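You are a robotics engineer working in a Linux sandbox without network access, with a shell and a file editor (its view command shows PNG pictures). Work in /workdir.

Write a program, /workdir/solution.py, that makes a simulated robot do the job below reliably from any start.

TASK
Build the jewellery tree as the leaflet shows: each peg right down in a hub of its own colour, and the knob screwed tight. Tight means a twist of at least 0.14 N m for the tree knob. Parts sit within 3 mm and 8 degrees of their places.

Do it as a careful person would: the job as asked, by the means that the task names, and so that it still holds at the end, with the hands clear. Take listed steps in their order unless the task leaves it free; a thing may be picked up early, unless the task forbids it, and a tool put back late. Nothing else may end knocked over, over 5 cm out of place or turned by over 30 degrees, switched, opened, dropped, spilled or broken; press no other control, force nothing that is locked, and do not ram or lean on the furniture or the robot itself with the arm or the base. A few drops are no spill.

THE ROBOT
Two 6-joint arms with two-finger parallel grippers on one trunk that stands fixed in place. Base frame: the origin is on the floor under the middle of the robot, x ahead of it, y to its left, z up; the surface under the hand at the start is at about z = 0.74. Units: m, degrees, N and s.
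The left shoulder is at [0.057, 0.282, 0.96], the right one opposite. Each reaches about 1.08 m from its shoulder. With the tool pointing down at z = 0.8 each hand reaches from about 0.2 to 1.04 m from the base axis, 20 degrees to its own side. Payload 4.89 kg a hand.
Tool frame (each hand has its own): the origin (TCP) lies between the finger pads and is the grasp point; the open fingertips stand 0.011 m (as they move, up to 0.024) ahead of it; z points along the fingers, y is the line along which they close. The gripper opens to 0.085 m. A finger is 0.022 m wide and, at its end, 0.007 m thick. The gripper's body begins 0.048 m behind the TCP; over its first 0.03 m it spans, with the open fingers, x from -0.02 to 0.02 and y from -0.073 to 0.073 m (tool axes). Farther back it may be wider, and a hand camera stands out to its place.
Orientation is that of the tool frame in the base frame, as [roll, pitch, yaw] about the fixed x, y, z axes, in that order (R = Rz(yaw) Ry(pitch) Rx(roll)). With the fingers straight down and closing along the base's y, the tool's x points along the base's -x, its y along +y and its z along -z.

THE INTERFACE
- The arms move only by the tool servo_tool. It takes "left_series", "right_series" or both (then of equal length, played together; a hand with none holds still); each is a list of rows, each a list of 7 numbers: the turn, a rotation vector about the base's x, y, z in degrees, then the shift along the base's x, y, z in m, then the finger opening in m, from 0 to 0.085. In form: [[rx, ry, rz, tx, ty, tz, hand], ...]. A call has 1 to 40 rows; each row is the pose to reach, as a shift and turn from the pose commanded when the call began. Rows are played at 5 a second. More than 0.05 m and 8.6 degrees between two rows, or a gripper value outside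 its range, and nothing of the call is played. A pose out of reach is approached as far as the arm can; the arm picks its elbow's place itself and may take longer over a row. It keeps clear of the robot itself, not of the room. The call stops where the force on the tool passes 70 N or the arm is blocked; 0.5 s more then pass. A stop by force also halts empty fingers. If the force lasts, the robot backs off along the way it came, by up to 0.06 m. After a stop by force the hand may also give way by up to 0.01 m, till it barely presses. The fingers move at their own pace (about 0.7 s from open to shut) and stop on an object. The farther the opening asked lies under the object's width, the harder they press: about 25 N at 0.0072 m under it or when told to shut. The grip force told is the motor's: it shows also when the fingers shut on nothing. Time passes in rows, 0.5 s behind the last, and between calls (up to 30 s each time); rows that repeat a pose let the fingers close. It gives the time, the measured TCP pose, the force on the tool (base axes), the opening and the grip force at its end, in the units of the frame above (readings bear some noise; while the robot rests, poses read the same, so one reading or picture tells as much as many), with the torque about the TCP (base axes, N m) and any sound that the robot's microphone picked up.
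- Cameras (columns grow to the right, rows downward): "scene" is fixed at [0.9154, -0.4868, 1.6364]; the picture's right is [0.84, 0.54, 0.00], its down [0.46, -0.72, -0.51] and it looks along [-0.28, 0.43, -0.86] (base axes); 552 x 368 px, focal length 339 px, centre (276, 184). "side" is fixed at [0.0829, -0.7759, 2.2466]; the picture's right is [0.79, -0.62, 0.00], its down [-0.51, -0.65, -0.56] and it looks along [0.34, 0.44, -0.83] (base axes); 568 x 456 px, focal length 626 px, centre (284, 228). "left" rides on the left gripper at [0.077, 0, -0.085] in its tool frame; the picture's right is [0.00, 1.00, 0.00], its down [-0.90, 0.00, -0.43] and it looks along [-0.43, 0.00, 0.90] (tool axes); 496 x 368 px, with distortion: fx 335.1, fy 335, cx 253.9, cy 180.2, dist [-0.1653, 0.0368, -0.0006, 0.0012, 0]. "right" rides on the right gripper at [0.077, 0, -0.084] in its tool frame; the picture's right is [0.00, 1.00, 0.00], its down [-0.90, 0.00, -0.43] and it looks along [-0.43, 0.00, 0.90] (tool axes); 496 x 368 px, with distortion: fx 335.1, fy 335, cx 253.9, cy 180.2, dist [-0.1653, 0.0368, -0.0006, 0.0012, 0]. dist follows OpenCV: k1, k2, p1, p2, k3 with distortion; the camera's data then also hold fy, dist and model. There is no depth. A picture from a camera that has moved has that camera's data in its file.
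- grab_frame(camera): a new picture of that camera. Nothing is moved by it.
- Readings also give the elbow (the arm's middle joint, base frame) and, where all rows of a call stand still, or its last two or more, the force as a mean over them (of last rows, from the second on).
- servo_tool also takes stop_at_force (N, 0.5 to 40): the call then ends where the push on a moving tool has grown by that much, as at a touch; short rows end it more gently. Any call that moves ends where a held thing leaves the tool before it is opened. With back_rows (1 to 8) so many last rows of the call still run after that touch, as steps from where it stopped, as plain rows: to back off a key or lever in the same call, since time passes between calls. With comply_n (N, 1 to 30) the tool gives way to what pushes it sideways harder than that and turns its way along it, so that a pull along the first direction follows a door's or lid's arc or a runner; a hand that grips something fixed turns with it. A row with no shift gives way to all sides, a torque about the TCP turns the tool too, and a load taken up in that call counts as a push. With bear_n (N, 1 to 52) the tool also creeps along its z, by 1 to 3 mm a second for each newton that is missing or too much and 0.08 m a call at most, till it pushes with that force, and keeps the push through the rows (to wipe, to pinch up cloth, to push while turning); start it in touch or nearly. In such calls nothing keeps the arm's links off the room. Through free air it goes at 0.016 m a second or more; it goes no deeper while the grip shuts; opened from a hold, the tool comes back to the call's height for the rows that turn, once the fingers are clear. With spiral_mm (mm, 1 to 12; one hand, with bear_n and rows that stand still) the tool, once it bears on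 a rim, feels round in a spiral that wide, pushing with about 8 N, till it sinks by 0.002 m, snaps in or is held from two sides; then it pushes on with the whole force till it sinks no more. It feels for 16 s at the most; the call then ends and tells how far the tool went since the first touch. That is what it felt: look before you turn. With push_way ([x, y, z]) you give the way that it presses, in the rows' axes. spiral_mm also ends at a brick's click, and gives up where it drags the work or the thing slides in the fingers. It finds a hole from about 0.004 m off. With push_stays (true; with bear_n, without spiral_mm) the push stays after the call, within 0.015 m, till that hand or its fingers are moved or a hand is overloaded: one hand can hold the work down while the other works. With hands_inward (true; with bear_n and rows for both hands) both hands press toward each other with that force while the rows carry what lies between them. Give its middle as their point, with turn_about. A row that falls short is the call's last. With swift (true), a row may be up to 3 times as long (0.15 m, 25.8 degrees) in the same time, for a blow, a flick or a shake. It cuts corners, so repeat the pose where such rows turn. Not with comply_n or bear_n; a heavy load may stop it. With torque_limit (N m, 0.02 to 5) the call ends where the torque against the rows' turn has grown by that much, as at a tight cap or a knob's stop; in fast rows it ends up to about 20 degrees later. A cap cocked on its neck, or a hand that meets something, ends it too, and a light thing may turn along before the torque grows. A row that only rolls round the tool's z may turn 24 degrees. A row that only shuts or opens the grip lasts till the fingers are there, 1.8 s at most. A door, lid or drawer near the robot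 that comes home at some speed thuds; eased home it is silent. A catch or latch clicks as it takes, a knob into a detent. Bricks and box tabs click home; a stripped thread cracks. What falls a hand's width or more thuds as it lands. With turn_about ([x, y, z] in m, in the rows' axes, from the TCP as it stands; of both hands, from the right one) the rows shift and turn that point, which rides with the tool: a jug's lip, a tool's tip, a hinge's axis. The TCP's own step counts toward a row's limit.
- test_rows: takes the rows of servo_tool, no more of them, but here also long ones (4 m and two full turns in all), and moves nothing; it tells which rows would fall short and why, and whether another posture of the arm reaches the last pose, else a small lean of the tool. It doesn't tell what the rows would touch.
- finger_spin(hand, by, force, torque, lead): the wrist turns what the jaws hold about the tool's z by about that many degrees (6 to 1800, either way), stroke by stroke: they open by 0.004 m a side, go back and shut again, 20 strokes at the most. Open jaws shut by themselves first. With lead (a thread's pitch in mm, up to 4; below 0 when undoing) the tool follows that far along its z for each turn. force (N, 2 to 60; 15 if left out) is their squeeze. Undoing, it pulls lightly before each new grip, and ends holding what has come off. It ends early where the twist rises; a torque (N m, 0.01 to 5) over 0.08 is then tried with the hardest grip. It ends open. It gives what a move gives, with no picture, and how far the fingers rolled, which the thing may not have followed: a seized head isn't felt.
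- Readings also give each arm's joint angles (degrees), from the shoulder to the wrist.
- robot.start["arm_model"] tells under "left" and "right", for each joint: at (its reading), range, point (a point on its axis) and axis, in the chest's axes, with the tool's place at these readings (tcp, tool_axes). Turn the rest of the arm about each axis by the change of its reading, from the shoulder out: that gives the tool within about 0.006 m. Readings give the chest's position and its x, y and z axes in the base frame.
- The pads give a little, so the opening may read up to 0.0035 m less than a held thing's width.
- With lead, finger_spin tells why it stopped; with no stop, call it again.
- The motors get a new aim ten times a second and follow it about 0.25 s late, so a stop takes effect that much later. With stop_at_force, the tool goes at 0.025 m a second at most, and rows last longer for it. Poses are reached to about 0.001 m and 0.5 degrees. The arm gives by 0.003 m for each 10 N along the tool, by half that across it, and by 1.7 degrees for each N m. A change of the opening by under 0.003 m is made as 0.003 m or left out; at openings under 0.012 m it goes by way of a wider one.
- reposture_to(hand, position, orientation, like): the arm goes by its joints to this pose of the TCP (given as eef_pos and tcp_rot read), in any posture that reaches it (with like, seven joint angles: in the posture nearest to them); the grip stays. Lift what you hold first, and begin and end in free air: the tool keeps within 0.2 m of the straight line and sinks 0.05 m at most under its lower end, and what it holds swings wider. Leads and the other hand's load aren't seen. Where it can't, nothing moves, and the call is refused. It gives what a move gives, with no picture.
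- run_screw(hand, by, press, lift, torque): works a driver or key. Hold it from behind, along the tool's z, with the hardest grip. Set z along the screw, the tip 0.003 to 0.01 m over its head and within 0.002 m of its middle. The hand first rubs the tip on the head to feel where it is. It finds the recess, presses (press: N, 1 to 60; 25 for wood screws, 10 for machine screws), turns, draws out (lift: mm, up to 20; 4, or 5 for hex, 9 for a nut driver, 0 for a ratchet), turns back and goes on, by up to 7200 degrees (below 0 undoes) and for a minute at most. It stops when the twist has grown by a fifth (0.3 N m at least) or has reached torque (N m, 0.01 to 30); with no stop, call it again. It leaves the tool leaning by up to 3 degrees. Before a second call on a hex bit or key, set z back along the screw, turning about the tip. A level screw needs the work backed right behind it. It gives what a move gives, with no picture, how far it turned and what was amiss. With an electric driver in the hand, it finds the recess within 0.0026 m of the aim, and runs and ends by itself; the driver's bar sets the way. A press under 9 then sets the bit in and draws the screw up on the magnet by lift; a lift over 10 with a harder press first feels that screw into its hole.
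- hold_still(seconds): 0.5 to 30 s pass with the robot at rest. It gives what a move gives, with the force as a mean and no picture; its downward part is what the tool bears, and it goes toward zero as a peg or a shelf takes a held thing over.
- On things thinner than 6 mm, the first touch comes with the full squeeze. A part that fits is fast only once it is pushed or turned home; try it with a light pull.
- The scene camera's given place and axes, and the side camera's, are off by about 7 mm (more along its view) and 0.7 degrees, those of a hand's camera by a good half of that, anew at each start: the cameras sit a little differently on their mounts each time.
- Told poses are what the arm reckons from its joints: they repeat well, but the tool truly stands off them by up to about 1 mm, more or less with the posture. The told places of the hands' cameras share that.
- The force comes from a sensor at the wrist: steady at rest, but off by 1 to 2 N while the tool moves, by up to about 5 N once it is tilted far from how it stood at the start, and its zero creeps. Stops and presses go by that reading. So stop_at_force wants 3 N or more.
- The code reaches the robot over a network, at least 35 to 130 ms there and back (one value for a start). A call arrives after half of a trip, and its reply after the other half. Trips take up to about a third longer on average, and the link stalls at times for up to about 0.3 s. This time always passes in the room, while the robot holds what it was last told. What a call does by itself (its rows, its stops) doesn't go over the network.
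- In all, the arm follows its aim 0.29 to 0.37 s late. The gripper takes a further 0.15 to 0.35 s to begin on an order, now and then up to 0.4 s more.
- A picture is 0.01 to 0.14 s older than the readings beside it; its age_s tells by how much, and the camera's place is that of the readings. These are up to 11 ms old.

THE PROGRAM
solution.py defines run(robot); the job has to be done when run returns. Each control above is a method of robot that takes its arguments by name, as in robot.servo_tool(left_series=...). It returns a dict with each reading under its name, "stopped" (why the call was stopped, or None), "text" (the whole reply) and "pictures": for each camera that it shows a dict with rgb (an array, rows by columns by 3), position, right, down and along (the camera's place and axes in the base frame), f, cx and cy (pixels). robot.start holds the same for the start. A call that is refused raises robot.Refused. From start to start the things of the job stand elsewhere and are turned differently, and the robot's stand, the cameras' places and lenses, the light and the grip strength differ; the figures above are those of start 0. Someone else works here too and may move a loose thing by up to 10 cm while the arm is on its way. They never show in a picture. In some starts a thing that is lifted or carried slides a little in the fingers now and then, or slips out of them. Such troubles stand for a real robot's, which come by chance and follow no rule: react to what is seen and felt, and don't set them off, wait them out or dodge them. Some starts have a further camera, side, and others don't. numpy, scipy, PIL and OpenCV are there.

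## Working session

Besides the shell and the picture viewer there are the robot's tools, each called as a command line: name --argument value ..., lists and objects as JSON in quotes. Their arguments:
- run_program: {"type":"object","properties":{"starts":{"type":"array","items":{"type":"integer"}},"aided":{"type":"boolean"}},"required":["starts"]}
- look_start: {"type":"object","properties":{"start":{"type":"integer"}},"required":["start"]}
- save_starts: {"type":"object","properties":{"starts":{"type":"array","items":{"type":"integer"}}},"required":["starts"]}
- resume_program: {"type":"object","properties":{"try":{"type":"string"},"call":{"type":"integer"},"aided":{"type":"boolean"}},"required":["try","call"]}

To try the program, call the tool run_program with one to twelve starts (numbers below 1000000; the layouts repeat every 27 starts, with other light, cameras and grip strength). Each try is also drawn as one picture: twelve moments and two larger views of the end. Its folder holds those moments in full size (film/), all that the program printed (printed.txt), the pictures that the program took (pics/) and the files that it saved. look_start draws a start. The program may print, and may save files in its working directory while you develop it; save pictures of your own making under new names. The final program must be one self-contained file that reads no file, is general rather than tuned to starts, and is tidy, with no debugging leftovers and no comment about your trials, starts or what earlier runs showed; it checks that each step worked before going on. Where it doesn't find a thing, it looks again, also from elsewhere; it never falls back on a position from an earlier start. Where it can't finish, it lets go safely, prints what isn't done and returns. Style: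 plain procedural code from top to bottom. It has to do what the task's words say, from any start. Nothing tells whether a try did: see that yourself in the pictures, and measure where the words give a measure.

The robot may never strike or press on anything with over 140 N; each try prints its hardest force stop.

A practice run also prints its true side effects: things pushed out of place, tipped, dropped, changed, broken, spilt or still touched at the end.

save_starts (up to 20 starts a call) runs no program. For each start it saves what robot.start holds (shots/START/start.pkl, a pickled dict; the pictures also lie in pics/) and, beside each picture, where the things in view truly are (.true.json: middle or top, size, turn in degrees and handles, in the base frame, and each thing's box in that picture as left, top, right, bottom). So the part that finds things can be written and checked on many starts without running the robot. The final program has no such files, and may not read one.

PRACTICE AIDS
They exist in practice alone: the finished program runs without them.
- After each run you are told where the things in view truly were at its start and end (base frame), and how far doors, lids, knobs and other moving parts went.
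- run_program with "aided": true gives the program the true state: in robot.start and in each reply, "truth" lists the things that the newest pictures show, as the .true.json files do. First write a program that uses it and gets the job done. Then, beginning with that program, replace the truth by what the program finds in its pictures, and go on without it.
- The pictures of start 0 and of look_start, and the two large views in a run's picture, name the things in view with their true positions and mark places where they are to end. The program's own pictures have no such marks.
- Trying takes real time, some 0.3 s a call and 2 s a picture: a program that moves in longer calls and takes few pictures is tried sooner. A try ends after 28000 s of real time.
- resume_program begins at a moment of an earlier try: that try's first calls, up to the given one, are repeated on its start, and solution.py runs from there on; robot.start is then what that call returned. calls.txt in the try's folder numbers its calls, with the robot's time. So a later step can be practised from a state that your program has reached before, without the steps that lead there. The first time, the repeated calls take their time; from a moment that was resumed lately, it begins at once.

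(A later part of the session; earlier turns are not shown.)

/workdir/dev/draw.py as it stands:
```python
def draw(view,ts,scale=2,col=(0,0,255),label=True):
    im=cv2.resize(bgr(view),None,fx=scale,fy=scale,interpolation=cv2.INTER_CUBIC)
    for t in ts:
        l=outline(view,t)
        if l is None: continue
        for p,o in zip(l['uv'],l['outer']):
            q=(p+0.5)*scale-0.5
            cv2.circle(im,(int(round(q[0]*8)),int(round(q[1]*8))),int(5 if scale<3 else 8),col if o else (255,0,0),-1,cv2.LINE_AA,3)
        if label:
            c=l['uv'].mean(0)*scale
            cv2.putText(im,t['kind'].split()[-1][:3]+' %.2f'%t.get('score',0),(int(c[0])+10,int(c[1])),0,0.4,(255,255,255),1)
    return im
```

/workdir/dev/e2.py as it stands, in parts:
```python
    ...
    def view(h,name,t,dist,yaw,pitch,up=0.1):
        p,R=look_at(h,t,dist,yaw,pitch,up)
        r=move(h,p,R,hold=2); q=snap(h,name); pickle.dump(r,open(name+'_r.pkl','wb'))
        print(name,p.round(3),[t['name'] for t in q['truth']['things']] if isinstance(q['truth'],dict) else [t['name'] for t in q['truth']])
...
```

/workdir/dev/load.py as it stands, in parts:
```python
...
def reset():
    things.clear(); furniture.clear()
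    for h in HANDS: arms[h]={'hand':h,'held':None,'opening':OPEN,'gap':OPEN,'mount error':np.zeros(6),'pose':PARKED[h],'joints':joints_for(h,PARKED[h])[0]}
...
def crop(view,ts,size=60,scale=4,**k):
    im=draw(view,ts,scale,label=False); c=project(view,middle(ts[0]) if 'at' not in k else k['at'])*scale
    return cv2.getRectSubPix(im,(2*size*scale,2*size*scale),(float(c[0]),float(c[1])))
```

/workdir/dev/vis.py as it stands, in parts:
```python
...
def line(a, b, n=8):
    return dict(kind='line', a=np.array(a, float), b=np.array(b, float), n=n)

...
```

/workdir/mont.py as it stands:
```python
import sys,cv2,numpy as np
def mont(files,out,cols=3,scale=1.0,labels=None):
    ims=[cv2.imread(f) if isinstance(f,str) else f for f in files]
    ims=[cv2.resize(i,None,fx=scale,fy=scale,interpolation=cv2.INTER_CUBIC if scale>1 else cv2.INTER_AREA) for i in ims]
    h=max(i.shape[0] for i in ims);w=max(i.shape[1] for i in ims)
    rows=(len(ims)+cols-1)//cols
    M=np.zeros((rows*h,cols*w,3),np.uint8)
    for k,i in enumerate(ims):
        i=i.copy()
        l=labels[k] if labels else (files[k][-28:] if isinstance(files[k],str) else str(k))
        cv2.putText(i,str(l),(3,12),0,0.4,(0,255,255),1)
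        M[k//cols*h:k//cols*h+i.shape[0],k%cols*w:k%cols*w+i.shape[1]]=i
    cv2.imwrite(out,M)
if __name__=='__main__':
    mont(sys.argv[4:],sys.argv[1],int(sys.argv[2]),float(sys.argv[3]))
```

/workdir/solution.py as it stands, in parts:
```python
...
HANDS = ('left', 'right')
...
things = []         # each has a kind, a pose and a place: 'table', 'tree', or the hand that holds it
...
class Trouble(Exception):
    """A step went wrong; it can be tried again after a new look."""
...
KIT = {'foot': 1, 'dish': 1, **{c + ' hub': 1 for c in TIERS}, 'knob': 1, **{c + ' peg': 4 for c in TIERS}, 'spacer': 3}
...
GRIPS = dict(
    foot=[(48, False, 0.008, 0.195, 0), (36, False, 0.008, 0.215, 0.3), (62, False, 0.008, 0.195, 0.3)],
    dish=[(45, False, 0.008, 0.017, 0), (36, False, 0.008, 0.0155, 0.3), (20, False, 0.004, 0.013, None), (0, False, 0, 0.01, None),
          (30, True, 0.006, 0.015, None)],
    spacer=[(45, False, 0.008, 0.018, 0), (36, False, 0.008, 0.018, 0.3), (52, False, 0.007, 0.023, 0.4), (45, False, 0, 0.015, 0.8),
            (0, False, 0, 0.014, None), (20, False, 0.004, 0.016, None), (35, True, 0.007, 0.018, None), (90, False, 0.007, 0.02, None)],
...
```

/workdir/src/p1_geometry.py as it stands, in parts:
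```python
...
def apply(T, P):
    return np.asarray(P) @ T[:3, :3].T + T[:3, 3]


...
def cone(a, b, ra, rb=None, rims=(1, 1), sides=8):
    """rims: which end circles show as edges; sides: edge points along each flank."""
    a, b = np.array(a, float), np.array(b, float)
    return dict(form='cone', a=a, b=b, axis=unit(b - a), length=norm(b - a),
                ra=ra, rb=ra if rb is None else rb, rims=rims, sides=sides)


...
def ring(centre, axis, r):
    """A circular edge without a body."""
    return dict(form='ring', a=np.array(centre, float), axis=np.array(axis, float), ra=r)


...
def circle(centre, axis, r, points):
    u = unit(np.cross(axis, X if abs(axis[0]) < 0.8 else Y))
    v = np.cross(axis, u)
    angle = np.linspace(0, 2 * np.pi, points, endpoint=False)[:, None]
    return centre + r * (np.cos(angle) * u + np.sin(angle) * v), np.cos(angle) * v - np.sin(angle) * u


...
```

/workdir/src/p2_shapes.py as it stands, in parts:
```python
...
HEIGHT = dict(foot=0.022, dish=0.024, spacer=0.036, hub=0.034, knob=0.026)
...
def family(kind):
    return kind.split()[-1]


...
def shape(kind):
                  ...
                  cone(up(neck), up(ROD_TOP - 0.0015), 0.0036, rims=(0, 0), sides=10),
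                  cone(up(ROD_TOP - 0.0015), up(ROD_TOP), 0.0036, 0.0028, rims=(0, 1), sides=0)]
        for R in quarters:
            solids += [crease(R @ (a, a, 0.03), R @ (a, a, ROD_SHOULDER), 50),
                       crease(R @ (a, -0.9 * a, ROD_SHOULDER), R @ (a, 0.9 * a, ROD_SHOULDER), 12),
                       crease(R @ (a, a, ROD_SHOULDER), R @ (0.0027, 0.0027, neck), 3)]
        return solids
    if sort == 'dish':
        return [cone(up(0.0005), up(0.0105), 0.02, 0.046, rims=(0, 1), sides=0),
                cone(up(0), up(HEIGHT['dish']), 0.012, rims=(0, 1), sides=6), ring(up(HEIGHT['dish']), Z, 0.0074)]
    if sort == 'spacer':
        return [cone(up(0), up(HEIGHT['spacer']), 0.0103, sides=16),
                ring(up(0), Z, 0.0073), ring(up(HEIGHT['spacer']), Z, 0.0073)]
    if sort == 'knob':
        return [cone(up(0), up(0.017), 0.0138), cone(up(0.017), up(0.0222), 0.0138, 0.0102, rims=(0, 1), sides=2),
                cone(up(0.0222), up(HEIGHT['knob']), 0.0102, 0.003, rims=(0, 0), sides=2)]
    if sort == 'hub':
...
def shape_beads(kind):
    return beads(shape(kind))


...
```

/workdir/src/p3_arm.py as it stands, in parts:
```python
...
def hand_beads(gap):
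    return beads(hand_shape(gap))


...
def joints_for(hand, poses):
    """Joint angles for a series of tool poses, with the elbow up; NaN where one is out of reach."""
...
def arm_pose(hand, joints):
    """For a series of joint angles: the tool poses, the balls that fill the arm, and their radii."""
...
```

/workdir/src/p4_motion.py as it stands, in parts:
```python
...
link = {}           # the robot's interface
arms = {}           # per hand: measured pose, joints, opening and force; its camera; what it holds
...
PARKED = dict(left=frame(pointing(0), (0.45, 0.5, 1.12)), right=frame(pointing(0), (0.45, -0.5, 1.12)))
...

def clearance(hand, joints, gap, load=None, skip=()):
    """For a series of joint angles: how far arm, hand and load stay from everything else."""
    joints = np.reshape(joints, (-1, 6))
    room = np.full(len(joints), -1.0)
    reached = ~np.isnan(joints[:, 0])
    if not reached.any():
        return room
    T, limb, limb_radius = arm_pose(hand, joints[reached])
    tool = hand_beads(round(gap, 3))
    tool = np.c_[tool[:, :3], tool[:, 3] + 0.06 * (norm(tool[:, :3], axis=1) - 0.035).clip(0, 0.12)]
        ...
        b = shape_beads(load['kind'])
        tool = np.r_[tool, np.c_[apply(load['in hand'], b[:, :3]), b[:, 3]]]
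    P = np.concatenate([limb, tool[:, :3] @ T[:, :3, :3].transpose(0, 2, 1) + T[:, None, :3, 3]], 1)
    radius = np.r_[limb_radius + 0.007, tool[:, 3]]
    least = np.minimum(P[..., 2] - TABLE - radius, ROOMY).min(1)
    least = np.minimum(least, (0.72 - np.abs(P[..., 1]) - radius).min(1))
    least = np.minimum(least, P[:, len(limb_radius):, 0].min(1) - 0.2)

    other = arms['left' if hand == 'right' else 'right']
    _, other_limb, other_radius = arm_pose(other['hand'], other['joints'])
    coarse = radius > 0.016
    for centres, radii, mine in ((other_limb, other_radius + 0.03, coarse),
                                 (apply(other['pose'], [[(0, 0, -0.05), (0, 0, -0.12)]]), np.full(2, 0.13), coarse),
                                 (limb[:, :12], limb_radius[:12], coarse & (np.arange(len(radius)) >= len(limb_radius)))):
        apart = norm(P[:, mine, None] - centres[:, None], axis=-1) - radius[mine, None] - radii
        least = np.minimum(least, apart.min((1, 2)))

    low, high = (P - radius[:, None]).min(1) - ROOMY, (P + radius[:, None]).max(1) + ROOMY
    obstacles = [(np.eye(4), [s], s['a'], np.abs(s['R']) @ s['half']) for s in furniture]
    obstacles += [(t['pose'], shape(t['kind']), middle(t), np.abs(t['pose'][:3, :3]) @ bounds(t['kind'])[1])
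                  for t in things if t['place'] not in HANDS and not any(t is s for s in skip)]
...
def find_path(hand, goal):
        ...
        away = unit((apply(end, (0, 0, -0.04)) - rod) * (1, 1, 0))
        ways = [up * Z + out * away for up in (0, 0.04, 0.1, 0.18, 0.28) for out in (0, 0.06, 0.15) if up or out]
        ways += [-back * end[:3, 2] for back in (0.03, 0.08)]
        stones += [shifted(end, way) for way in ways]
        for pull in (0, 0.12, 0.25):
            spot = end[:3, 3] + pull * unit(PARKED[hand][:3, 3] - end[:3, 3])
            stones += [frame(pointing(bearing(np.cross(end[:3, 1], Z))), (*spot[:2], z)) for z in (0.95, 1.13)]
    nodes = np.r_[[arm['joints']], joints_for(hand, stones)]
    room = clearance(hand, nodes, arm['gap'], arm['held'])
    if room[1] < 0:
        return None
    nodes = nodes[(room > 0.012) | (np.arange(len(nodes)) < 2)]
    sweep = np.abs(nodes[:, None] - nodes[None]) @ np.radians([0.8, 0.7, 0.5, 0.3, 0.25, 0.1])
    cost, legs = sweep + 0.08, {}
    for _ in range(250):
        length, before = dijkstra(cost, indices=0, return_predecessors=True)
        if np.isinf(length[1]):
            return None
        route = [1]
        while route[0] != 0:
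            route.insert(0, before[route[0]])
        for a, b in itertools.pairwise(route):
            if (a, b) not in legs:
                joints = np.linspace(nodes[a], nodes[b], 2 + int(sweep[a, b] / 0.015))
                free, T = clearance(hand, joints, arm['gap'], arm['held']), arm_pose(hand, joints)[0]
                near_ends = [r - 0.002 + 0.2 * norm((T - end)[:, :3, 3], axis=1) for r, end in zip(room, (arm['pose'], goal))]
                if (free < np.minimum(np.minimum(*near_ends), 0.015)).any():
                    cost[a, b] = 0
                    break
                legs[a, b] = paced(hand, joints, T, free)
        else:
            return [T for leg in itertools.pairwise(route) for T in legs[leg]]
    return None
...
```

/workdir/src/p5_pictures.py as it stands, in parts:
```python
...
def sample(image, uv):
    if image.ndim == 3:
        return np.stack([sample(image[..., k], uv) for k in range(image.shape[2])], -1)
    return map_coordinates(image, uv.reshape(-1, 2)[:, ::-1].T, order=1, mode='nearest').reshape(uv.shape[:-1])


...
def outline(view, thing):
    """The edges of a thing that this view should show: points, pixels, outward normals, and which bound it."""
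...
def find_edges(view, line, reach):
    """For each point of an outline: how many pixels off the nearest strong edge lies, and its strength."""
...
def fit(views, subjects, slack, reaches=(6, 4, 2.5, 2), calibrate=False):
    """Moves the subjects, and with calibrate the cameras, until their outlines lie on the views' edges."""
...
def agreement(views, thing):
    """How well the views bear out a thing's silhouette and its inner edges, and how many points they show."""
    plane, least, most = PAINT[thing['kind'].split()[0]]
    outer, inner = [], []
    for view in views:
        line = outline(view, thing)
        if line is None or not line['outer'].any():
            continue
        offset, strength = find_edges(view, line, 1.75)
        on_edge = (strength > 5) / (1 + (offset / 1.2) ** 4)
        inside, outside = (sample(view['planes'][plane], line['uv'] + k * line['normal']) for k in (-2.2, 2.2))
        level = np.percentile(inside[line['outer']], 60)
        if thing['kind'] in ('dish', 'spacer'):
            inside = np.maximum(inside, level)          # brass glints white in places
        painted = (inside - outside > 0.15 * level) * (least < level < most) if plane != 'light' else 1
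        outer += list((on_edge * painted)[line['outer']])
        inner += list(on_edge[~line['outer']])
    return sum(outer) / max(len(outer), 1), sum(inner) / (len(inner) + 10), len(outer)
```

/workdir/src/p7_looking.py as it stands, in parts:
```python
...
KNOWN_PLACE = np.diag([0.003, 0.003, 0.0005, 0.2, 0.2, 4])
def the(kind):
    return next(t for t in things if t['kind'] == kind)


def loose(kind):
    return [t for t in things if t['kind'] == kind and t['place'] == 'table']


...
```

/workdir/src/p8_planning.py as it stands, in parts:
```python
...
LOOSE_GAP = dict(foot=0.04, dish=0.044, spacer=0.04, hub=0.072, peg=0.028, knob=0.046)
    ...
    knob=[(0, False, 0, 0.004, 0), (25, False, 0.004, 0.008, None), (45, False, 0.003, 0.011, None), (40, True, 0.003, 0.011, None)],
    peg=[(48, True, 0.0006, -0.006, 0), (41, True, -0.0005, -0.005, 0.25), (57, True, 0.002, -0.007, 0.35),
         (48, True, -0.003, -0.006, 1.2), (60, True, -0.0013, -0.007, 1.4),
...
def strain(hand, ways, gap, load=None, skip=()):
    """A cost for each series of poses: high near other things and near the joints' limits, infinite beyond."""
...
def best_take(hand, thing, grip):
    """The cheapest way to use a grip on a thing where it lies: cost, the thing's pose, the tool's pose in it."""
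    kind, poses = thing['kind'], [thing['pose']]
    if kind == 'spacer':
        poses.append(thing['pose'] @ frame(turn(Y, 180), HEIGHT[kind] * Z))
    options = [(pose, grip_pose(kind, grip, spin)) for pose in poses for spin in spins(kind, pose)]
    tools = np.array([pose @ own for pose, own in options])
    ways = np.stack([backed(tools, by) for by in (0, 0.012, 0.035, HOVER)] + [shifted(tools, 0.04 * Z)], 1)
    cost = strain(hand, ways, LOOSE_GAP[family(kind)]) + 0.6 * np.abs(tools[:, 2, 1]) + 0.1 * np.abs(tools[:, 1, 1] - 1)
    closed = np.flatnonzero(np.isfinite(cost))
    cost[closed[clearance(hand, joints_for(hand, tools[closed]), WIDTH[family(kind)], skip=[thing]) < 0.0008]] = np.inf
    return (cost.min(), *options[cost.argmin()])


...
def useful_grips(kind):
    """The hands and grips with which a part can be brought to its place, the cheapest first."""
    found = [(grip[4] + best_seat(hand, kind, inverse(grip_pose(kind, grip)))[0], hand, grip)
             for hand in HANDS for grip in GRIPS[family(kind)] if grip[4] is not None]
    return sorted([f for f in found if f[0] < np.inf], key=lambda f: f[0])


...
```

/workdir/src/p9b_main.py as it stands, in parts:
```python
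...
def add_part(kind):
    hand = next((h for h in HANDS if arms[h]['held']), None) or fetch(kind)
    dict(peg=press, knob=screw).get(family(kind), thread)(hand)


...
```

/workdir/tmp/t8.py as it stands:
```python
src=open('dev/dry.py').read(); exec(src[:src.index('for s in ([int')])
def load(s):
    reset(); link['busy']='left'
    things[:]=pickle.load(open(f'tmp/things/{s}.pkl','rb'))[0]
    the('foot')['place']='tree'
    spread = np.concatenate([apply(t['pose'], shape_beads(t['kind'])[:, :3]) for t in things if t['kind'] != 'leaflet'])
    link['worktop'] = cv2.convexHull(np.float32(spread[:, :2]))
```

```bash
cd /workdir; python - <<'E'
p='/workdir/src/p8_planning.py'; s=open(p).read()
s=s.replace("cost = strain(hand, ways, LOOSE_GAP[family(kind)]) + 0.6 * np.abs(tools[:, 2, 1]) + 0.1 * np.abs(tools[:, 1, 1] - 1)",
"cost = strain(hand, ways, LOOSE_GAP[family(kind)], skip=[thing] if kind == 'dish' else [])      # the dish is hollow\n    cost += 0.6 * np.abs(tools[:, 2, 1]) + 0.1 * np.abs(tools[:, 1, 1] - 1)")
s=s.replace("peg=[(48, True, 0.0006, -0.006, 0),","peg=[(48, True, 0.0006, -0.007, 0),")
open(p,'w').write(s)
E
timeout 550 python dev/dry.py
```

```text
0 [0.711 0.017] [0.711 0.017] 53s 4002 ddL0.2 ssL0.2 thL0.1 tpL0.3 tpL0.3 tpL0.3 tpL1.1 SHIFT ssR0.2 phR0.1 SHIFT SHIFT ppL0.1 SHIFT ppL0.1 SHIFT ppL0.2 SHIFT ppL0.8 SHIFT ssR0.2 yhR0.1 ypR0.2 ypR0.3 ypR0.4 TROUBLE no clear way for the left arm
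4 [ 0.751 -0.139] [0.58 0.  ] 59s 4569 ddL0.2 ssL0.2 SHIFT thR0.1 tpL0.2 tpL0.3 tpL0.3 tpL0.3 ssL0.2 SHIFT phR0.1 SHIFT ppR0.1 SHIFT SHIFT ppL0.1 SHIFT ppL0.1 SHIFT ppL0.2 ssL0.2 SHIFT yhR0.1 ypR0.2 ypR0.2 ypR0.2 ypR0.3 SHIFT kkR0.2
5 [0.844 0.055] [0.844 0.055] 12s 2565 ddL0.2 ssL0.2 thL0.1 tpL0.3 tpL0.4 tpL0.4 tpL1.2 ssL0.2 SHIFT phR0.1 SHIFT ppL0.4 SHIFT ppL0.1 SHIFT ppL0.3 TROUBLE no pink peg can be taken
6 [ 0.719 -0.024] [ 0.719 -0.024] 19s 2541 ddL0.2 ssL0.2 thL0.1 tpL0.3 tpL0.3 tpL0.3 tpL1.0 ssL0.2 SHIFT phR0.1 SHIFT ppL0.1 ppL0.3 ppL0.4 ppL0.7 TROUBLE no clear way for the left arm
8 [0.834 0.052] [0.64 0.02] 39s 4239 ddL0.2 ssL0.2 thL0.1 tpL0.3 tpL0.3 tpL0.3 tpL0.3 ssL0.2 SHIFT phR0.1 SHIFT SHIFT ppL0.1 SHIFT ppL0.1 SHIFT ppL0.1 SHIFT ppL0.3 SHIFT ssR0.2 yhR0.1 ypR0.2 ypR0.2 ypR0.2 ypR0.6 TROUBLE no knob can be taken
11 [0.745 0.083] [0.72 0.02] 34s 4338 ddL0.2 ssL0.2 SHIFT thR0.1 SHIFT tpL0.3 tpL0.3 tpL0.3 tpL0.7 ssL0.2 phL0.1 ppL0.2 ppL0.2 ppL0.2 SHIFT ppL0.2 ssL0.2 yhL0.1 SHIFT ypR0.3 SHIFT ypR0.3 SHIFT SHIFT ypL0.3 SHIFT ypL0.6 kkL0.2
12 [0.85  0.067] [0.6  0.18] 33s 1936 ddL0.2 ssL0.2 thL0.3 tpL0.3 tpL0.3 tpL0.3 tpL0.3 ssL0.2 SHIFT phR0.1 TROUBLE no pink peg can be taken
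```

```bash
cd /workdir; cat >> tmp/t8.py <<'E'
COL=dict(teal=(160,160,0),pink=(180,105,255),yellow=(0,215,255),dish=(0,140,190),spacer=(0,100,140),knob=(120,170,220),foot=(200,200,200),leaflet=(230,230,230))
def plot(extra=(),S=700):
    im=np.full((int(0.85*S),int(1.4*S),3),60,np.uint8)
    px=lambda p:(int((0.7-p[1])*S),int((1.2-p[0])*S))
    B=[]
    for t in things:
        b=shape_beads(t['kind']); P=apply(t['pose'],b[:,:3]); c=(70,100,130) if 'rack' in t['kind'] else COL[t['kind'].split()[0]]
        if t['kind']=='leaflet': b=b[b[:,3]==0]; P=apply(t['pose'],b[:,:3]); cv2.polylines(im,[cv2.convexHull(np.int32([px(p) for p in P]))],True,c); continue
        B+=[(p[2],p,r,c) for p,r in zip(P,b[:,3])]
    for T,gap in extra:
        b=hand_beads(gap); B+=[(p[2],p,r,(20,20,20)) for p,r in zip(apply(T,b[:,:3]),b[:,3])]
    for _,p,r,c in sorted(B,key=lambda q:q[0]): cv2.circle(im,px(p),max(1,int(r*S)),c,-1)
    cv2.polylines(im,[np.int32([px(p) for p in link['worktop'][:,0]])],True,(0,255,0))
    for x in (0.4,0.6,0.8,1.0): cv2.putText(im,str(x),px((x,0.69)),0,0.4,(255,255,255))
    return im
E
cat > tmp/t9.py <<'E'
exec(open('tmp/t8.py').read())
ims=[]
for s in (0,5,12,4):
    load(s); ims.append(plot())
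cv2.imwrite('tmp/a.png',cv2.resize(np.vstack([np.hstack(ims[:2]),np.hstack(ims[2:])]),None,fx=0.75,fy=0.75,interpolation=cv2.INTER_AREA))
load(0); out=[]
for kind in STEPS[:7]:
    add_part(kind)
    T=arms[link['busy']]['pose']; print(kind,T[:3,3],T[:3,2],T[:3,0],arms[link['busy']]['joints'].round())
for kind in ('spacer','pink hub'):
    u=useful_grips(kind); print([(round(c,2),h,g) for c,h,g in u])
    for t in loose(kind): print(t['pose'][:3,3],[round(best_take(h,t,g)[0],2) for c,h,g in u])
E
python tmp/t9.py
```

```text
dish [0.704 0.053 0.859] [ 0.128 -0.695 -0.708] [-0.128  0.696 -0.707] [  6.  39.  98. 153.  47. -67.]
spacer [0.704 0.053 0.884] [ 0.128 -0.695 -0.708] [-0.128  0.696 -0.707] [  6.  37.  98. 150.  47. -67.]
teal hub [0.705 0.052 0.923] [ 0.128 -0.695 -0.708] [-0.128  0.696 -0.707] [  6.  33.  96. 145.  47. -67.]
teal peg [0.675 0.116 0.928] [-0.113 -0.303 -0.946] [-0.95   0.312  0.013] [  8.  30.  85. 111.  72. -10.]
teal peg [0.78  0.034 0.967] [ 0.213 -0.243 -0.946] [0.777 0.629 0.014] [  16.   38.   70.  124.   80. -124.]
teal peg [ 0.612 -0.019  0.928] [ 0.304 -0.112 -0.946] [-0.312 -0.95   0.012] [ 28.  27.  96. 142.  93. 100.]
teal peg [ 0.728 -0.052  0.967] [-0.244 -0.213 -0.946] [ 0.629 -0.777  0.013] [ 21.  53.  38.  82.  73. 148.]
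[(np.float64(0.2), 'left', (45, False, 0.008, 0.018, 0)), (np.float64(0.54), 'left', (36, False, 0.008, 0.018, 0.3)), (np.float64(0.59), 'left', (52, False, 0.007, 0.023, 0.4)), (np.float64(1.01), 'left', (45, False, 0, 0.015, 0.8))]
[ 0.837 -0.264  0.74 ] [np.float64(inf), np.float64(inf), np.float64(inf), np.float64(inf)]
[ 0.887 -0.206  0.74 ] [np.float64(inf), np.float64(inf), np.float64(inf), np.float64(inf)]
[(np.float64(0.15), 'left', (45, False, 0.008, 0.022, 0)), (np.float64(0.53), 'left', (36, False, 0.008, 0.02, 0.3)), (np.float64(0.55), 'left', (52, False, 0.007, 0.023, 0.4))]
[ 0.853 -0.336  0.74 ] [np.float64(inf), np.float64(inf), np.float64(inf)]
```

View /workdir/tmp/a.png

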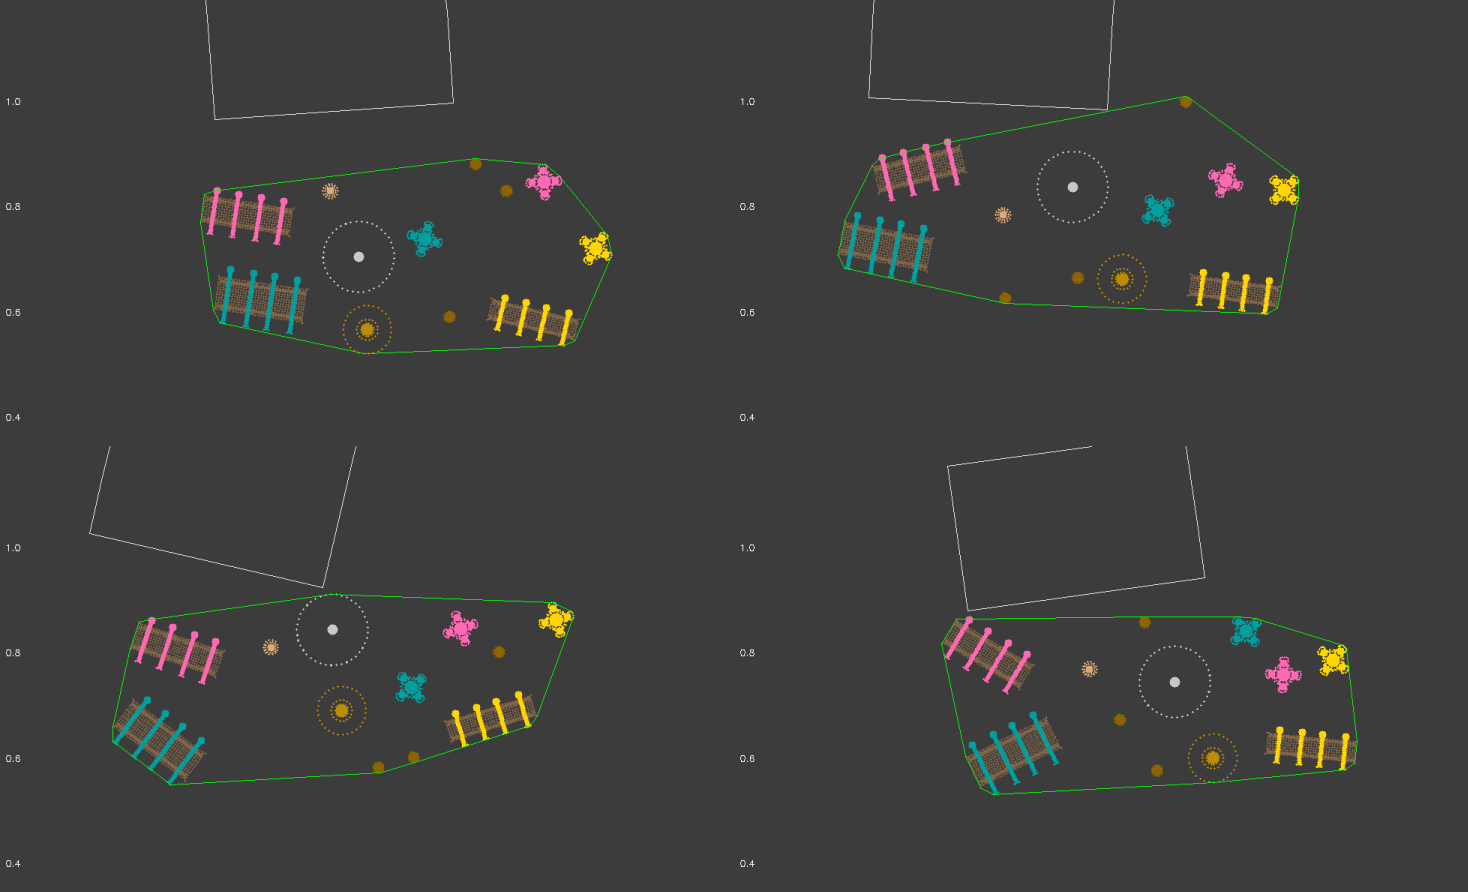

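```bash
cd /workdir; python - <<'E'
p='/workdir/src/p4_motion.py'; s=open(p).read()
s=s.replace('''def clearance(hand, joints, gap, load=None, skip=()):
    """For a series of joint angles: how far arm, hand and load stay from everything else."""''','''def clearance(hand, joints, gap, load=None, skip=(), parked=True):
    """For a series of joint angles: how far arm, hand and load stay from all else, with the other arm parked or not."""''')
s=s.replace('''    other = arms['left' if hand == 'right' else 'right']
    _, other_limb, other_radius = arm_pose(other['hand'], other['joints'])
''','''    other = 'left' if hand == 'right' else 'right'
    other_tool, other_limb, other_radius = arm_pose(other, joints_for(other, PARKED[other]) if parked else arms[other]['joints'])
''')
s=s.replace("apply(other['pose'], [[","apply(other_tool[0], [[")
s=s.replace("room = clearance(hand, nodes, arm['gap'], arm['held'])","room = clearance(hand, nodes, arm['gap'], arm['held'], parked=False)")
s=s.replace("clearance(hand, joints, arm['gap'], arm['held']), arm_pose","clearance(hand, joints, arm['gap'], arm['held'], parked=False), arm_pose")
open(p,'w').write(s)
E
cat tmp/mk.log | wc -l; (timeout 550 python dev/dry.py 0 1 2 3 4 5 6 7 9 > tmp/d1.log 2>&1 &) ; timeout 550 python dev/dry.py 8 11 12 13 16 19 22 24 > tmp/d2.log 2>&1; sleep 20; cat tmp/d1.log tmp/d2.log
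```

```text
12
0 [0.711 0.017] [0.711 0.017] 54s 4217 ddL0.2 ssL0.2 thR0.1 tpL0.3 tpL0.3 tpL0.3 tpL1.1 ssR0.2 phR0.1 SHIFT ppL0.1 SHIFT ppL0.1 SHIFT ppL0.2 SHIFT ppL0.8 ssR0.2 yhR0.1 ypR0.2 ypR0.3 ypR0.4 SHIFT ypR0.5 SHIFT kkL0.2
1 [0.781 0.088] [0.68 0.06] 28s 4050 ddR0.2 ssR0.2 thR0.1 tpL0.3 tpL0.3 tpL0.4 tpL0.3 ssL0.2 phR0.1 SHIFT ppL0.1 SHIFT ppL0.1 SHIFT ppL0.1 SHIFT ppL0.5 ssR0.2 yhR0.1 ypR0.2 ypR0.3 ypR0.3 ypR1.0 kkL0.2
2 [ 0.597 -0.074] [ 0.597 -0.074] 26s 3540 ddR0.2 ssR0.2 thR0.1 tpL0.3 tpL0.3 tpL0.3 tpL0.3 ssR0.2 phR0.1 ppL0.2 ppL0.2 ppL0.2 SHIFT ppL0.2 ssL0.2 yhR0.1 ypR0.2 ypR0.2 ypR0.2 ypR0.3 kkL0.2
3 [0.796 0.08 ] [0.7  0.06] 42s 4319 ddL0.2 ssL0.2 thR0.1 tpL0.3 tpL0.3 tpL0.3 tpL0.4 ssL0.2 phR0.1 SHIFT ppL0.2 SHIFT ppL0.1 SHIFT ppL0.1 SHIFT ppL0.5 ssR0.2 yhR0.1 ypR0.3 ypR0.3 ypR0.4 SHIFT ypR1.2 SHIFT kkR0.3
4 [ 0.751 -0.139] [0.58 0.  ] 36s 4125 ddL0.2 ssR0.2 thR0.1 tpL0.3 tpL0.3 tpL0.3 tpL0.3 ssL0.2 phR0.1 SHIFT ppL0.1 SHIFT ppL0.1 SHIFT ppL0.1 SHIFT ppL0.2 ssR0.2 yhR0.1 ypR0.2 ypR0.2 ypR0.2 ypR0.3 SHIFT kkR0.2
5 [0.844 0.055] [0.844 0.055] 27s 3888 ddL0.2 ssL0.2 thL0.1 tpL0.3 tpL0.4 tpL0.4 tpL1.2 ssR0.2 phR0.1 SHIFT ppL0.1 SHIFT ppL0.3 SHIFT ppL0.4 SHIFT ppR0.6 ssR0.2 yhR0.1 ypR0.5 ypR0.5 ypR1.0 SHIFT ypL1.3 TROUBLE no knob can be taken
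6 [ 0.719 -0.024] [ 0.719 -0.024] 26s 3650 ddL0.2 ssL0.2 thL0.1 tpL0.3 tpL0.3 tpL0.3 tpL1.0 ssR0.2 phR0.1 ppL0.2 ppL0.3 ppL0.4 SHIFT ppL0.6 ssL0.2 yhR0.1 ypR0.2 ypR0.3 ypR0.3 SHIFT ypR0.5 kkL0.2
7 [0.787 0.166] [0.66 0.16] 38s 4117 ddR0.2 ssL0.2 thL0.1 tpL0.3 tpL0.3 tpL0.4 tpL0.4 ssR0.2 phR0.1 SHIFT ppL0.2 SHIFT ppL0.2 SHIFT ppL0.2 SHIFT ppL0.4 ssR0.2 yhR0.1 ypR0.2 ypR0.4 ypR0.4 SHIFT ypR2.2 TROUBLE no knob can be taken
8 [0.834 0.052] [0.64 0.02] 33s 4132 ddL0.2 ssL0.2 thR0.3 tpL0.3 tpL0.3 tpL0.3 tpL0.3 ssR0.2 phR0.1 SHIFT ppL0.1 SHIFT ppL0.1 SHIFT ppL0.1 SHIFT ppL0.3 ssR0.2 yhR0.1 ypR0.2 ypR0.2 ypR0.2 ypR0.6 kkL0.2
11 [0.745 0.083] [0.72 0.02] 27s 4072 ddR0.2 ssL0.2 thR0.1 tpL0.3 tpL0.3 tpL0.3 tpL0.8 ssL0.2 phR0.1 ppL0.2 ppL0.2 ppL0.2 SHIFT ppL0.2 ssL0.2 yhR0.1 ypR0.2 ypR0.3 SHIFT ypR0.3 SHIFT ypR0.5 kkL0.2
12 [0.85  0.067] [0.6  0.18] 30s 4018 ddR0.2 ssR0.2 thR0.1 tpL0.3 tpL0.3 tpL0.3 tpL0.3 ssR0.2 phR0.1 ppL0.2 ppL0.2 ppL0.2 SHIFT ppL0.3 ssR0.2 yhR0.1 ypR0.2 ypR0.4 ypR0.4 SHIFT ypR1.6 SHIFT kkR0.4
13 [ 0.854 -0.093] [ 0.66 -0.16] 34s 4058 ddR0.2 ssR0.2 thR0.1 tpL0.3 tpL0.3 tpL0.3 SHIFT tpR0.5 ssR0.2 phR0.1 SHIFT ppL0.1 SHIFT ppL0.2 SHIFT ppL0.4 SHIFT ppL1.1 ssR0.2 yhR0.1 ypR0.2 ypR0.2 ypR0.2 ypR0.4 TROUBLE no knob can be taken
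16 [ 0.637 -0.04 ] [ 0.637 -0.04 ] 42s 4114 ddL0.2 ssR0.2 thR0.1 tpL0.3 tpL0.3 tpR0.3 tpL0.3 ssR0.2 phR0.1 SHIFT ppL0.1 SHIFT ppL0.1 SHIFT ppL0.1 SHIFT ppL0.5 ssL0.2 yhR0.1 ypR0.2 ypR0.2 ypR0.2 ypR0.4 SHIFT kkL0.2
19 [ 0.58  -0.154] [ 0.58  -0.154] 33s 3997 ddR0.2 ssR0.2 thL0.1 tpL0.3 tpL0.3 tpL0.3 tpL0.5 ssL0.2 phR0.1 SHIFT ppL0.1 SHIFT ppL0.1 SHIFT ppL0.2 SHIFT ppR0.2 ssR0.2 yhR0.1 ypR0.2 ypR0.2 ypR0.2 ypR0.3 kkL0.2
22 [ 0.694 -0.014] [ 0.694 -0.014] 33s 3710 ddL0.2 ssR0.2 thR0.1 tpL0.3 tpL0.3 tpL0.5 tpL1.2 ssR0.2 phL0.1 ppL0.1 ppL0.1 ppL0.2 ppL0.5 ssL0.2 yhR0.1 ypR0.2 ypR0.3 ypR0.3 ypR1.2 kkL0.2
   UNREACHABLE left
24 [ 0.95  -0.032] [0.76 0.  ] 34s 4190 ddL0.2 ssR0.2 thR0.1 tpL0.3 tpL0.3 tpL0.5 tpR0.4 ssR0.2 phR0.1 SHIFT ppL0.1 SHIFT ppL0.2 SHIFT ppL0.3 SHIFT ppL1.0 ssR0.2 yhR0.1 ypR0.2 ypR0.4 ypR0.4 SHIFT ypR1.4 TROUBLE unreachable
```

```bash
cd /workdir; cat > dev/note.py <<'E'


import pickle as _pk
np.set_printoptions(precision=2,suppress=True,linewidth=250)
_N=[0]
def _fmt(a):
    if isinstance(a,(float,np.floating)): return '%.4g'%a
    if isinstance(a,(list,tuple)): return '('+' '.join(_fmt(x) for x in a)+')'
    if isinstance(a,np.ndarray): return '['+' '.join(_fmt(round(float(x),2 if np.abs(a).max()>1.3 else 4)) for x in a.ravel())+']'
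    return str(a)
def _bare(t): return {k:v for k,v in t.items() if k!='view'}
def note(*a,view=None,show=(),save=False):
    tag=''
    if view is not None or save:
        _N[0]+=1; tag='#%03d'%_N[0]
        views=[] if view is None else view if isinstance(view,list) else [view]
        state=dict(things=[_bare(t) for t in things],show=[i for s in show for i,t in enumerate(things) if t is s],link={k:v for k,v in link.items() if k!='robot'},
                   arms={h:{k:(v if k!='held' else None) for k,v in arms[h].items()} for h in HANDS},
                   views=[{k:v for k,v in w.items() if k not in('rgb','planes')} for w in views])
        _pk.dump(state,open('n%03d.pkl'%_N[0],'wb'))
    with open('log.txt','a') as f: f.write(' '.join(_fmt(x) for x in a)+' '+tag+'\n')
_mv=make_view
def make_view(hand,picture):
    v=_mv(hand,picture); v['png']=cv2.imencode('.png',np.asarray(picture['rgb'],np.uint8))[1]; return v
_tr=take_readings
def take_readings(reply):
    _tr(reply); link['calls']=link.get('calls',0)+1; link['time']=reply.get('time_s')
_ti=Trouble.__init__
def _init(self,m): _ti(self,m); note('TROUBLE',m,link.get('time'),save=True)
Trouble.__init__=_init
E
cat > build.sh <<'E'
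#!/bin/bash
cd /workdir
if [ "$1" = final ]; then cat src/p*.py | grep -v '^ *note(' > solution.py; else cat src/p*.py dev/note.py $1 > solution.py; fi
python -c "import solution"
E
chmod +x build.sh; ./build.sh
cat >> dev/load.py <<'E'
np.set_printoptions(precision=3,suppress=True,linewidth=200)
def note(*a,**k): pass
def rundir(r): return glob.glob(f'/workdir/runs/{r}')[0] if '*' in r or '_' in r else glob.glob(f'/workdir/runs/{r}_*')[0]
def load_note(r,n):
    reset(); d=pickle.load(open(f'{rundir(r)}/n{n:03d}.pkl','rb'))
    things[:]=d['things']; link.update(d['link'])
    for h in HANDS:
        arms[h].update(d['arms'][h]); arms[h]['held']=next((t for t in things if t['place']==h),None)
    views=[]
    for w in d['views']:
        v=make_view(w['hand'],dict(rgb=cv2.imdecode(w['png'],1),right=X,down=Y,along=Z,position=X,f=1,cx=0,cy=0)); v.update(w); views.append(v)
    return views,[things[i] for i in d['show']]
E
cat > dev/see.py <<'E'
exec(open('/workdir/dev/load.py').read())
# see.py run n1 n2 ... [-s scale] [-c crop] [-a]
a=sys.argv[1:]; opt=lambda k,d:(float(a.pop(a.index(k)+1)),a.remove(k))[0] if k in a else d
scale,size,cols=opt('-s',1),int(opt('-c',0)),int(opt('-n',3)); every='-a' in a and not a.remove('-a'); ims=[]
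for n in a[1:]:
    run=a[0]
    if ':' in n: run,n=n.split(':')
    views,show=load_note(run,int(n))
    for v in views:
        ts=[t for t in things if t['kind'] in KIT] if every else show
        if size: im=crop(v,show,size,int(scale),**({'at':show[0]['pose'][:3,3]} if 'peg' in show[0]['kind'] else {}))
        else: im=draw(v,ts,scale,label=False)
        cv2.putText(im,n,(3,14),0,0.5,(255,255,255),1); ims.append(im)
while len(ims)%cols and len(ims)>cols: ims.append(ims[0]*0)
cv2.imwrite('/workdir/tmp/a.png',np.vstack([np.hstack(ims[i:i+cols]) for i in range(0,len(ims),cols)]))
E
```

```text
(no output)
```

run_program --starts '[2]'

```text
start 2: the program ran to its end; ended at 89 s after 32 calls; force stops 0; side effects: none; picture: runs/022_start2/film.png
truly, at the start (base frame, m): marble tree foot middle [0.598, -0.073, 0.874], turned -84.0 degrees; ring dish middle [0.583, 0.092, 0.752], turned -13.0 degrees; brass spacer middle [0.936, -0.197, 0.758], turned 170.0 degrees; teal tree peg middle [0.624, 0.324, 0.759], turned -87.0 degrees; teal tree peg middle [0.626, 0.28, 0.759], turned -87.0 degrees; teal tree peg middle [0.628, 0.24, 0.759], turned -87.0 degrees; teal tree peg middle [0.63, 0.196, 0.759], turned -87.0 degrees; teal tree hub middle [0.913, -0.107, 0.757], turned -105.0 degrees; brass spacer middle [0.773, -0.047, 0.758], turned -64.0 degrees; pink tree peg middle [0.756, 0.282, 0.759], turned -76.0 degrees; pink tree peg middle [0.767, 0.241, 0.759], turned -76.0 degrees; pink tree peg middle [0.778, 0.198, 0.759], turned -76.0 degrees; pink tree peg middle [0.788, 0.158, 0.759], turned -76.0 degrees; pink tree hub middle [0.691, -0.248, 0.757], turned -171.0 degrees; brass spacer middle [0.791, -0.28, 0.758], turned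 -135.0 degrees; yellow tree peg middle [0.588, -0.296, 0.759], turned -112.0 degrees
truly, at the end (base frame, m): marble tree foot middle [0.598, -0.073, 0.874], turned -84.0 degrees; ring dish middle [0.583, 0.092, 0.752], turned -13.0 degrees; brass spacer middle [0.936, -0.197, 0.758], turned 170.0 degrees; teal tree peg middle [0.624, 0.324, 0.759], turned -87.0 degrees; teal tree peg middle [0.626, 0.28, 0.759], turned -87.0 degrees; teal tree peg middle [0.628, 0.24, 0.759], turned -87.0 degrees; teal tree peg middle [0.63, 0.196, 0.759], turned -87.0 degrees; teal tree hub middle [0.913, -0.107, 0.757], turned -105.0 degrees; brass spacer middle [0.773, -0.047, 0.758], turned -64.0 degrees; pink tree peg middle [0.756, 0.282, 0.759], turned -76.0 degrees; pink tree peg middle [0.767, 0.241, 0.759], turned -76.0 degrees; pink tree peg middle [0.778, 0.198, 0.759], turned -76.0 degrees; pink tree peg middle [0.788, 0.158, 0.759], turned -76.0 degrees; pink tree hub middle [0.691, -0.248, 0.757], turned -171.0 degrees; brass spacer middle [0.791, -0.28, 0.758], turned -135.0 degrees; yellow tree peg middle [0.588, -0.296, 0.759], turned -112.0 degrees
no dish can be taken
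no dish can be taken
no dish can be taken
no dish can be taken
```

```bash
cd /workdir; cat runs/022_start2/log.txt; cat > tmp/t9.py <<'E'
exec(open('dev/load.py').read())
load_note('022',3)
print(useful_grips('dish')); print(the('dish')['pose'], the('foot')['pose'])
for g in GRIPS['dish']: print(g,[best_take(h,the('dish'),g)[0] for h in HANDS])
E
python tmp/t9.py
```

```text
things #001
rod right [0.5967 -0.0736] 6.414 0.9928 ((0.4625 -53.79) (0.801 6.173) (0.8022 6.241) (0.8035 6.307) (0.8047 6.391) (0.8057 6.414)) #002
step dish #003
look dish [0.7919 -0.5303 -0.1824] [-0.0234 0.0585 0.0066] 0.4549 #004
TROUBLE no dish can be taken 78.5 #005
TROUBLE no dish can be taken 78.5 #006
TROUBLE no dish can be taken 78.5 #007
TROUBLE no dish can be taken 78.5 #008
[(np.float64(0.19414693346528125), 'right', (45, False, 0.008, 0.017, 0)), (np.float64(0.19414693346528172), 'left', (45, False, 0.008, 0.017, 0)), (np.float64(0.5851528657085816), 'left', (36, False, 0.008, 0.0155, 0.3)), (np.float64(0.5851528657085823), 'right', (36, False, 0.008, 0.0155, 0.3))]
[[ 1.    -0.014  0.002  0.583]
 [ 0.014  1.     0.001  0.091]
 [-0.002 -0.001  1.     0.74 ]
 [ 0.     0.     0.     1.   ]] [[ 0.994 -0.112 -0.     0.597]
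 [ 0.112  0.994  0.    -0.073]
 [ 0.     0.     1.     0.74 ]
 [ 0.     0.     0.     1.   ]]
(45, False, 0.008, 0.017, 0) [np.float64(0.15532458650589848), np.float64(0.15199740018096608)]
(36, False, 0.008, 0.0155, 0.3) [np.float64(0.15083400286708057), np.float64(0.15083400286708137)]
(20, False, 0.004, 0.013, None) [np.float64(0.14620828070366446), np.float64(0.16294610631765272)]
(0, False, 0, 0.01, None) [np.float64(0.1401973912209205), np.float64(inf)]
(30, True, 0.006, 0.015, None) [np.float64(0.146252667856125), np.float64(0.1538873450571445)]
```

```bash
cd /workdir; python dev/see.py 022 2 4 -s 1.5
```

```text
(no output)
```

View /workdir/tmp/a.png

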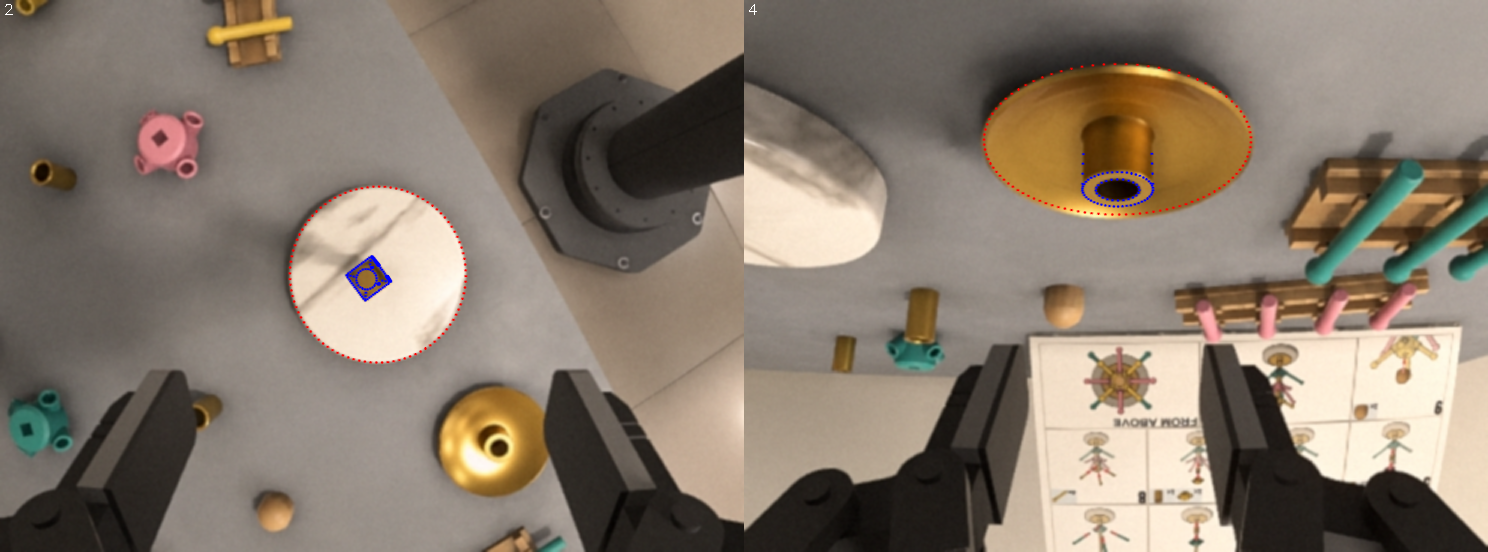

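```bash
cd /workdir; cat > tmp/t9.py <<'E'
exec(open('dev/load.py').read())
load_note('022',5); print(the('dish')['pose'],the('dish')['score'])
views,show=load_note('022',4)
cv2.imwrite('tmp/a.png',crop(views[0],show,100,6)[200:-200])
E
python tmp/t9.py
```

```text
[[-1.    -0.006  0.     0.582]
 [-0.006  1.    -0.001  0.091]
 [-0.    -0.001 -1.     0.764]
 [ 0.     0.     0.     1.   ]] 0.96043671712685
```

View /workdir/tmp/a.png

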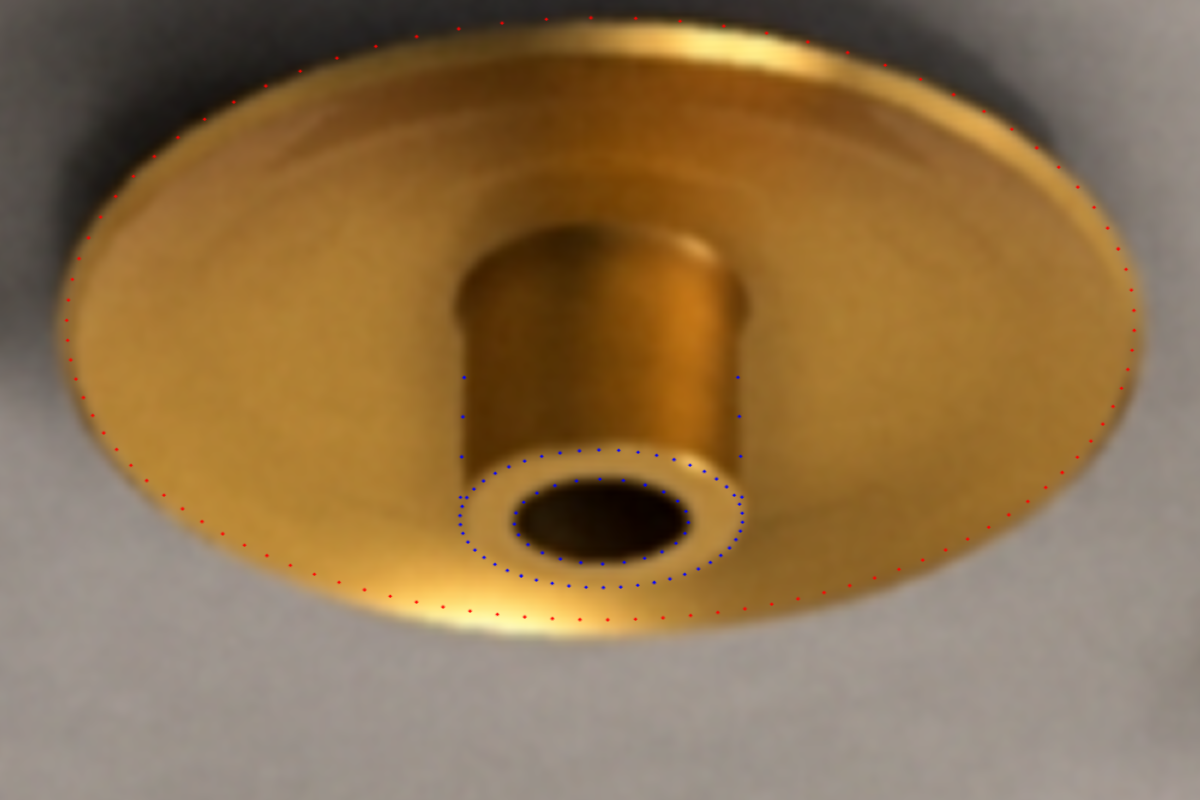

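```bash
cd /workdir; cat > tmp/t9.py <<'E'
exec(open('dev/load.py').read())
views,show=load_note('022',4); t=show[0]; p0=t['pose']; v=views[0]
_s=shape; up=lambda z:(0,0,z); res=[]
for R in (0.046,0.0464,0.0468):
  for z0 in (0.0095,0.0105,0.0115):
    for z1 in (0.0118,0.0125,0.0132):
        S=[cone(up(0.0005), up(z0), 0.02, R, rims=(0, 1), sides=0),cone(up(z0),up(z1),R,rims=(0,1),sides=0),cone(up(0), up(HEIGHT['dish']), 0.012, rims=(0, 1), sides=6), ring(up(HEIGHT['dish']), Z, 0.0074)]
        shape=lambda k:S if k=='dish' else _s(k)
        t['pose']=p0; fit([v],[t],KNOWN_PLACE,(6,4,2.5,2)); l=outline(v,t); o,st=find_edges(v,l,3)
        res.append((np.abs(o).mean().round(3),R,z0,z1,np.round(agreement([v],t),2),(t['pose']-p0)[:3,3]*1e3))
for r in sorted(res,key=lambda r:r[0])[:5]: print(*r)
E
python tmp/t9.py
```

```text
0.331 0.0468 0.0115 0.0118 [  0.97   0.79 192.  ] [ 0.606  0.063 -0.342]
0.338 0.0464 0.0115 0.0118 [  0.97   0.79 192.  ] [-0.488  0.086  0.299]
0.361 0.046 0.0115 0.0118 [  0.97   0.79 192.  ] [-1.573  0.105  0.955]
0.525 0.046 0.0115 0.0125 [  0.86   0.81 137.  ] [-1.342  0.04   0.442]
0.527 0.0464 0.0115 0.0125 [  0.84   0.81 137.  ] [-0.4    0.009 -0.061]
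```

```bash
cd /workdir; python - <<'E'
p='/workdir/src/p2_shapes.py'; s=open(p).read()
s=s.replace("cone(up(0.0005), up(0.0105), 0.02, 0.046, rims=(0, 1), sides=0)","cone(up(0.0005), up(0.0117), 0.02, 0.0466, rims=(0, 1), sides=0)")
open(p,'w').write(s)
p='/workdir/src/p5_pictures.py'; s=open(p).read()
s=s.replace('''        offset, strength = find_edges(view, line, 1.75)
        on_edge = (strength > 5) / (1 + (offset / 1.2) ** 4)
        inside, outside = (sample(view['planes'][plane], line['uv'] + k * line['normal']) for k in (-2.2, 2.2))''','''        zoom = max(1, 0.2 / line['C'][:, 2].mean())
        offset, strength = find_edges(view, line, 1.75 * zoom)
        on_edge = (strength > 5) / (1 + (offset / (1.2 * zoom)) ** 4)
        inside, outside = (sample(view['planes'][plane], line['uv'] + k * zoom * line['normal']) for k in (-2.2, 2.2))''')
open(p,'w').write(s)
E
./build.sh
```

```text
(no output)
```

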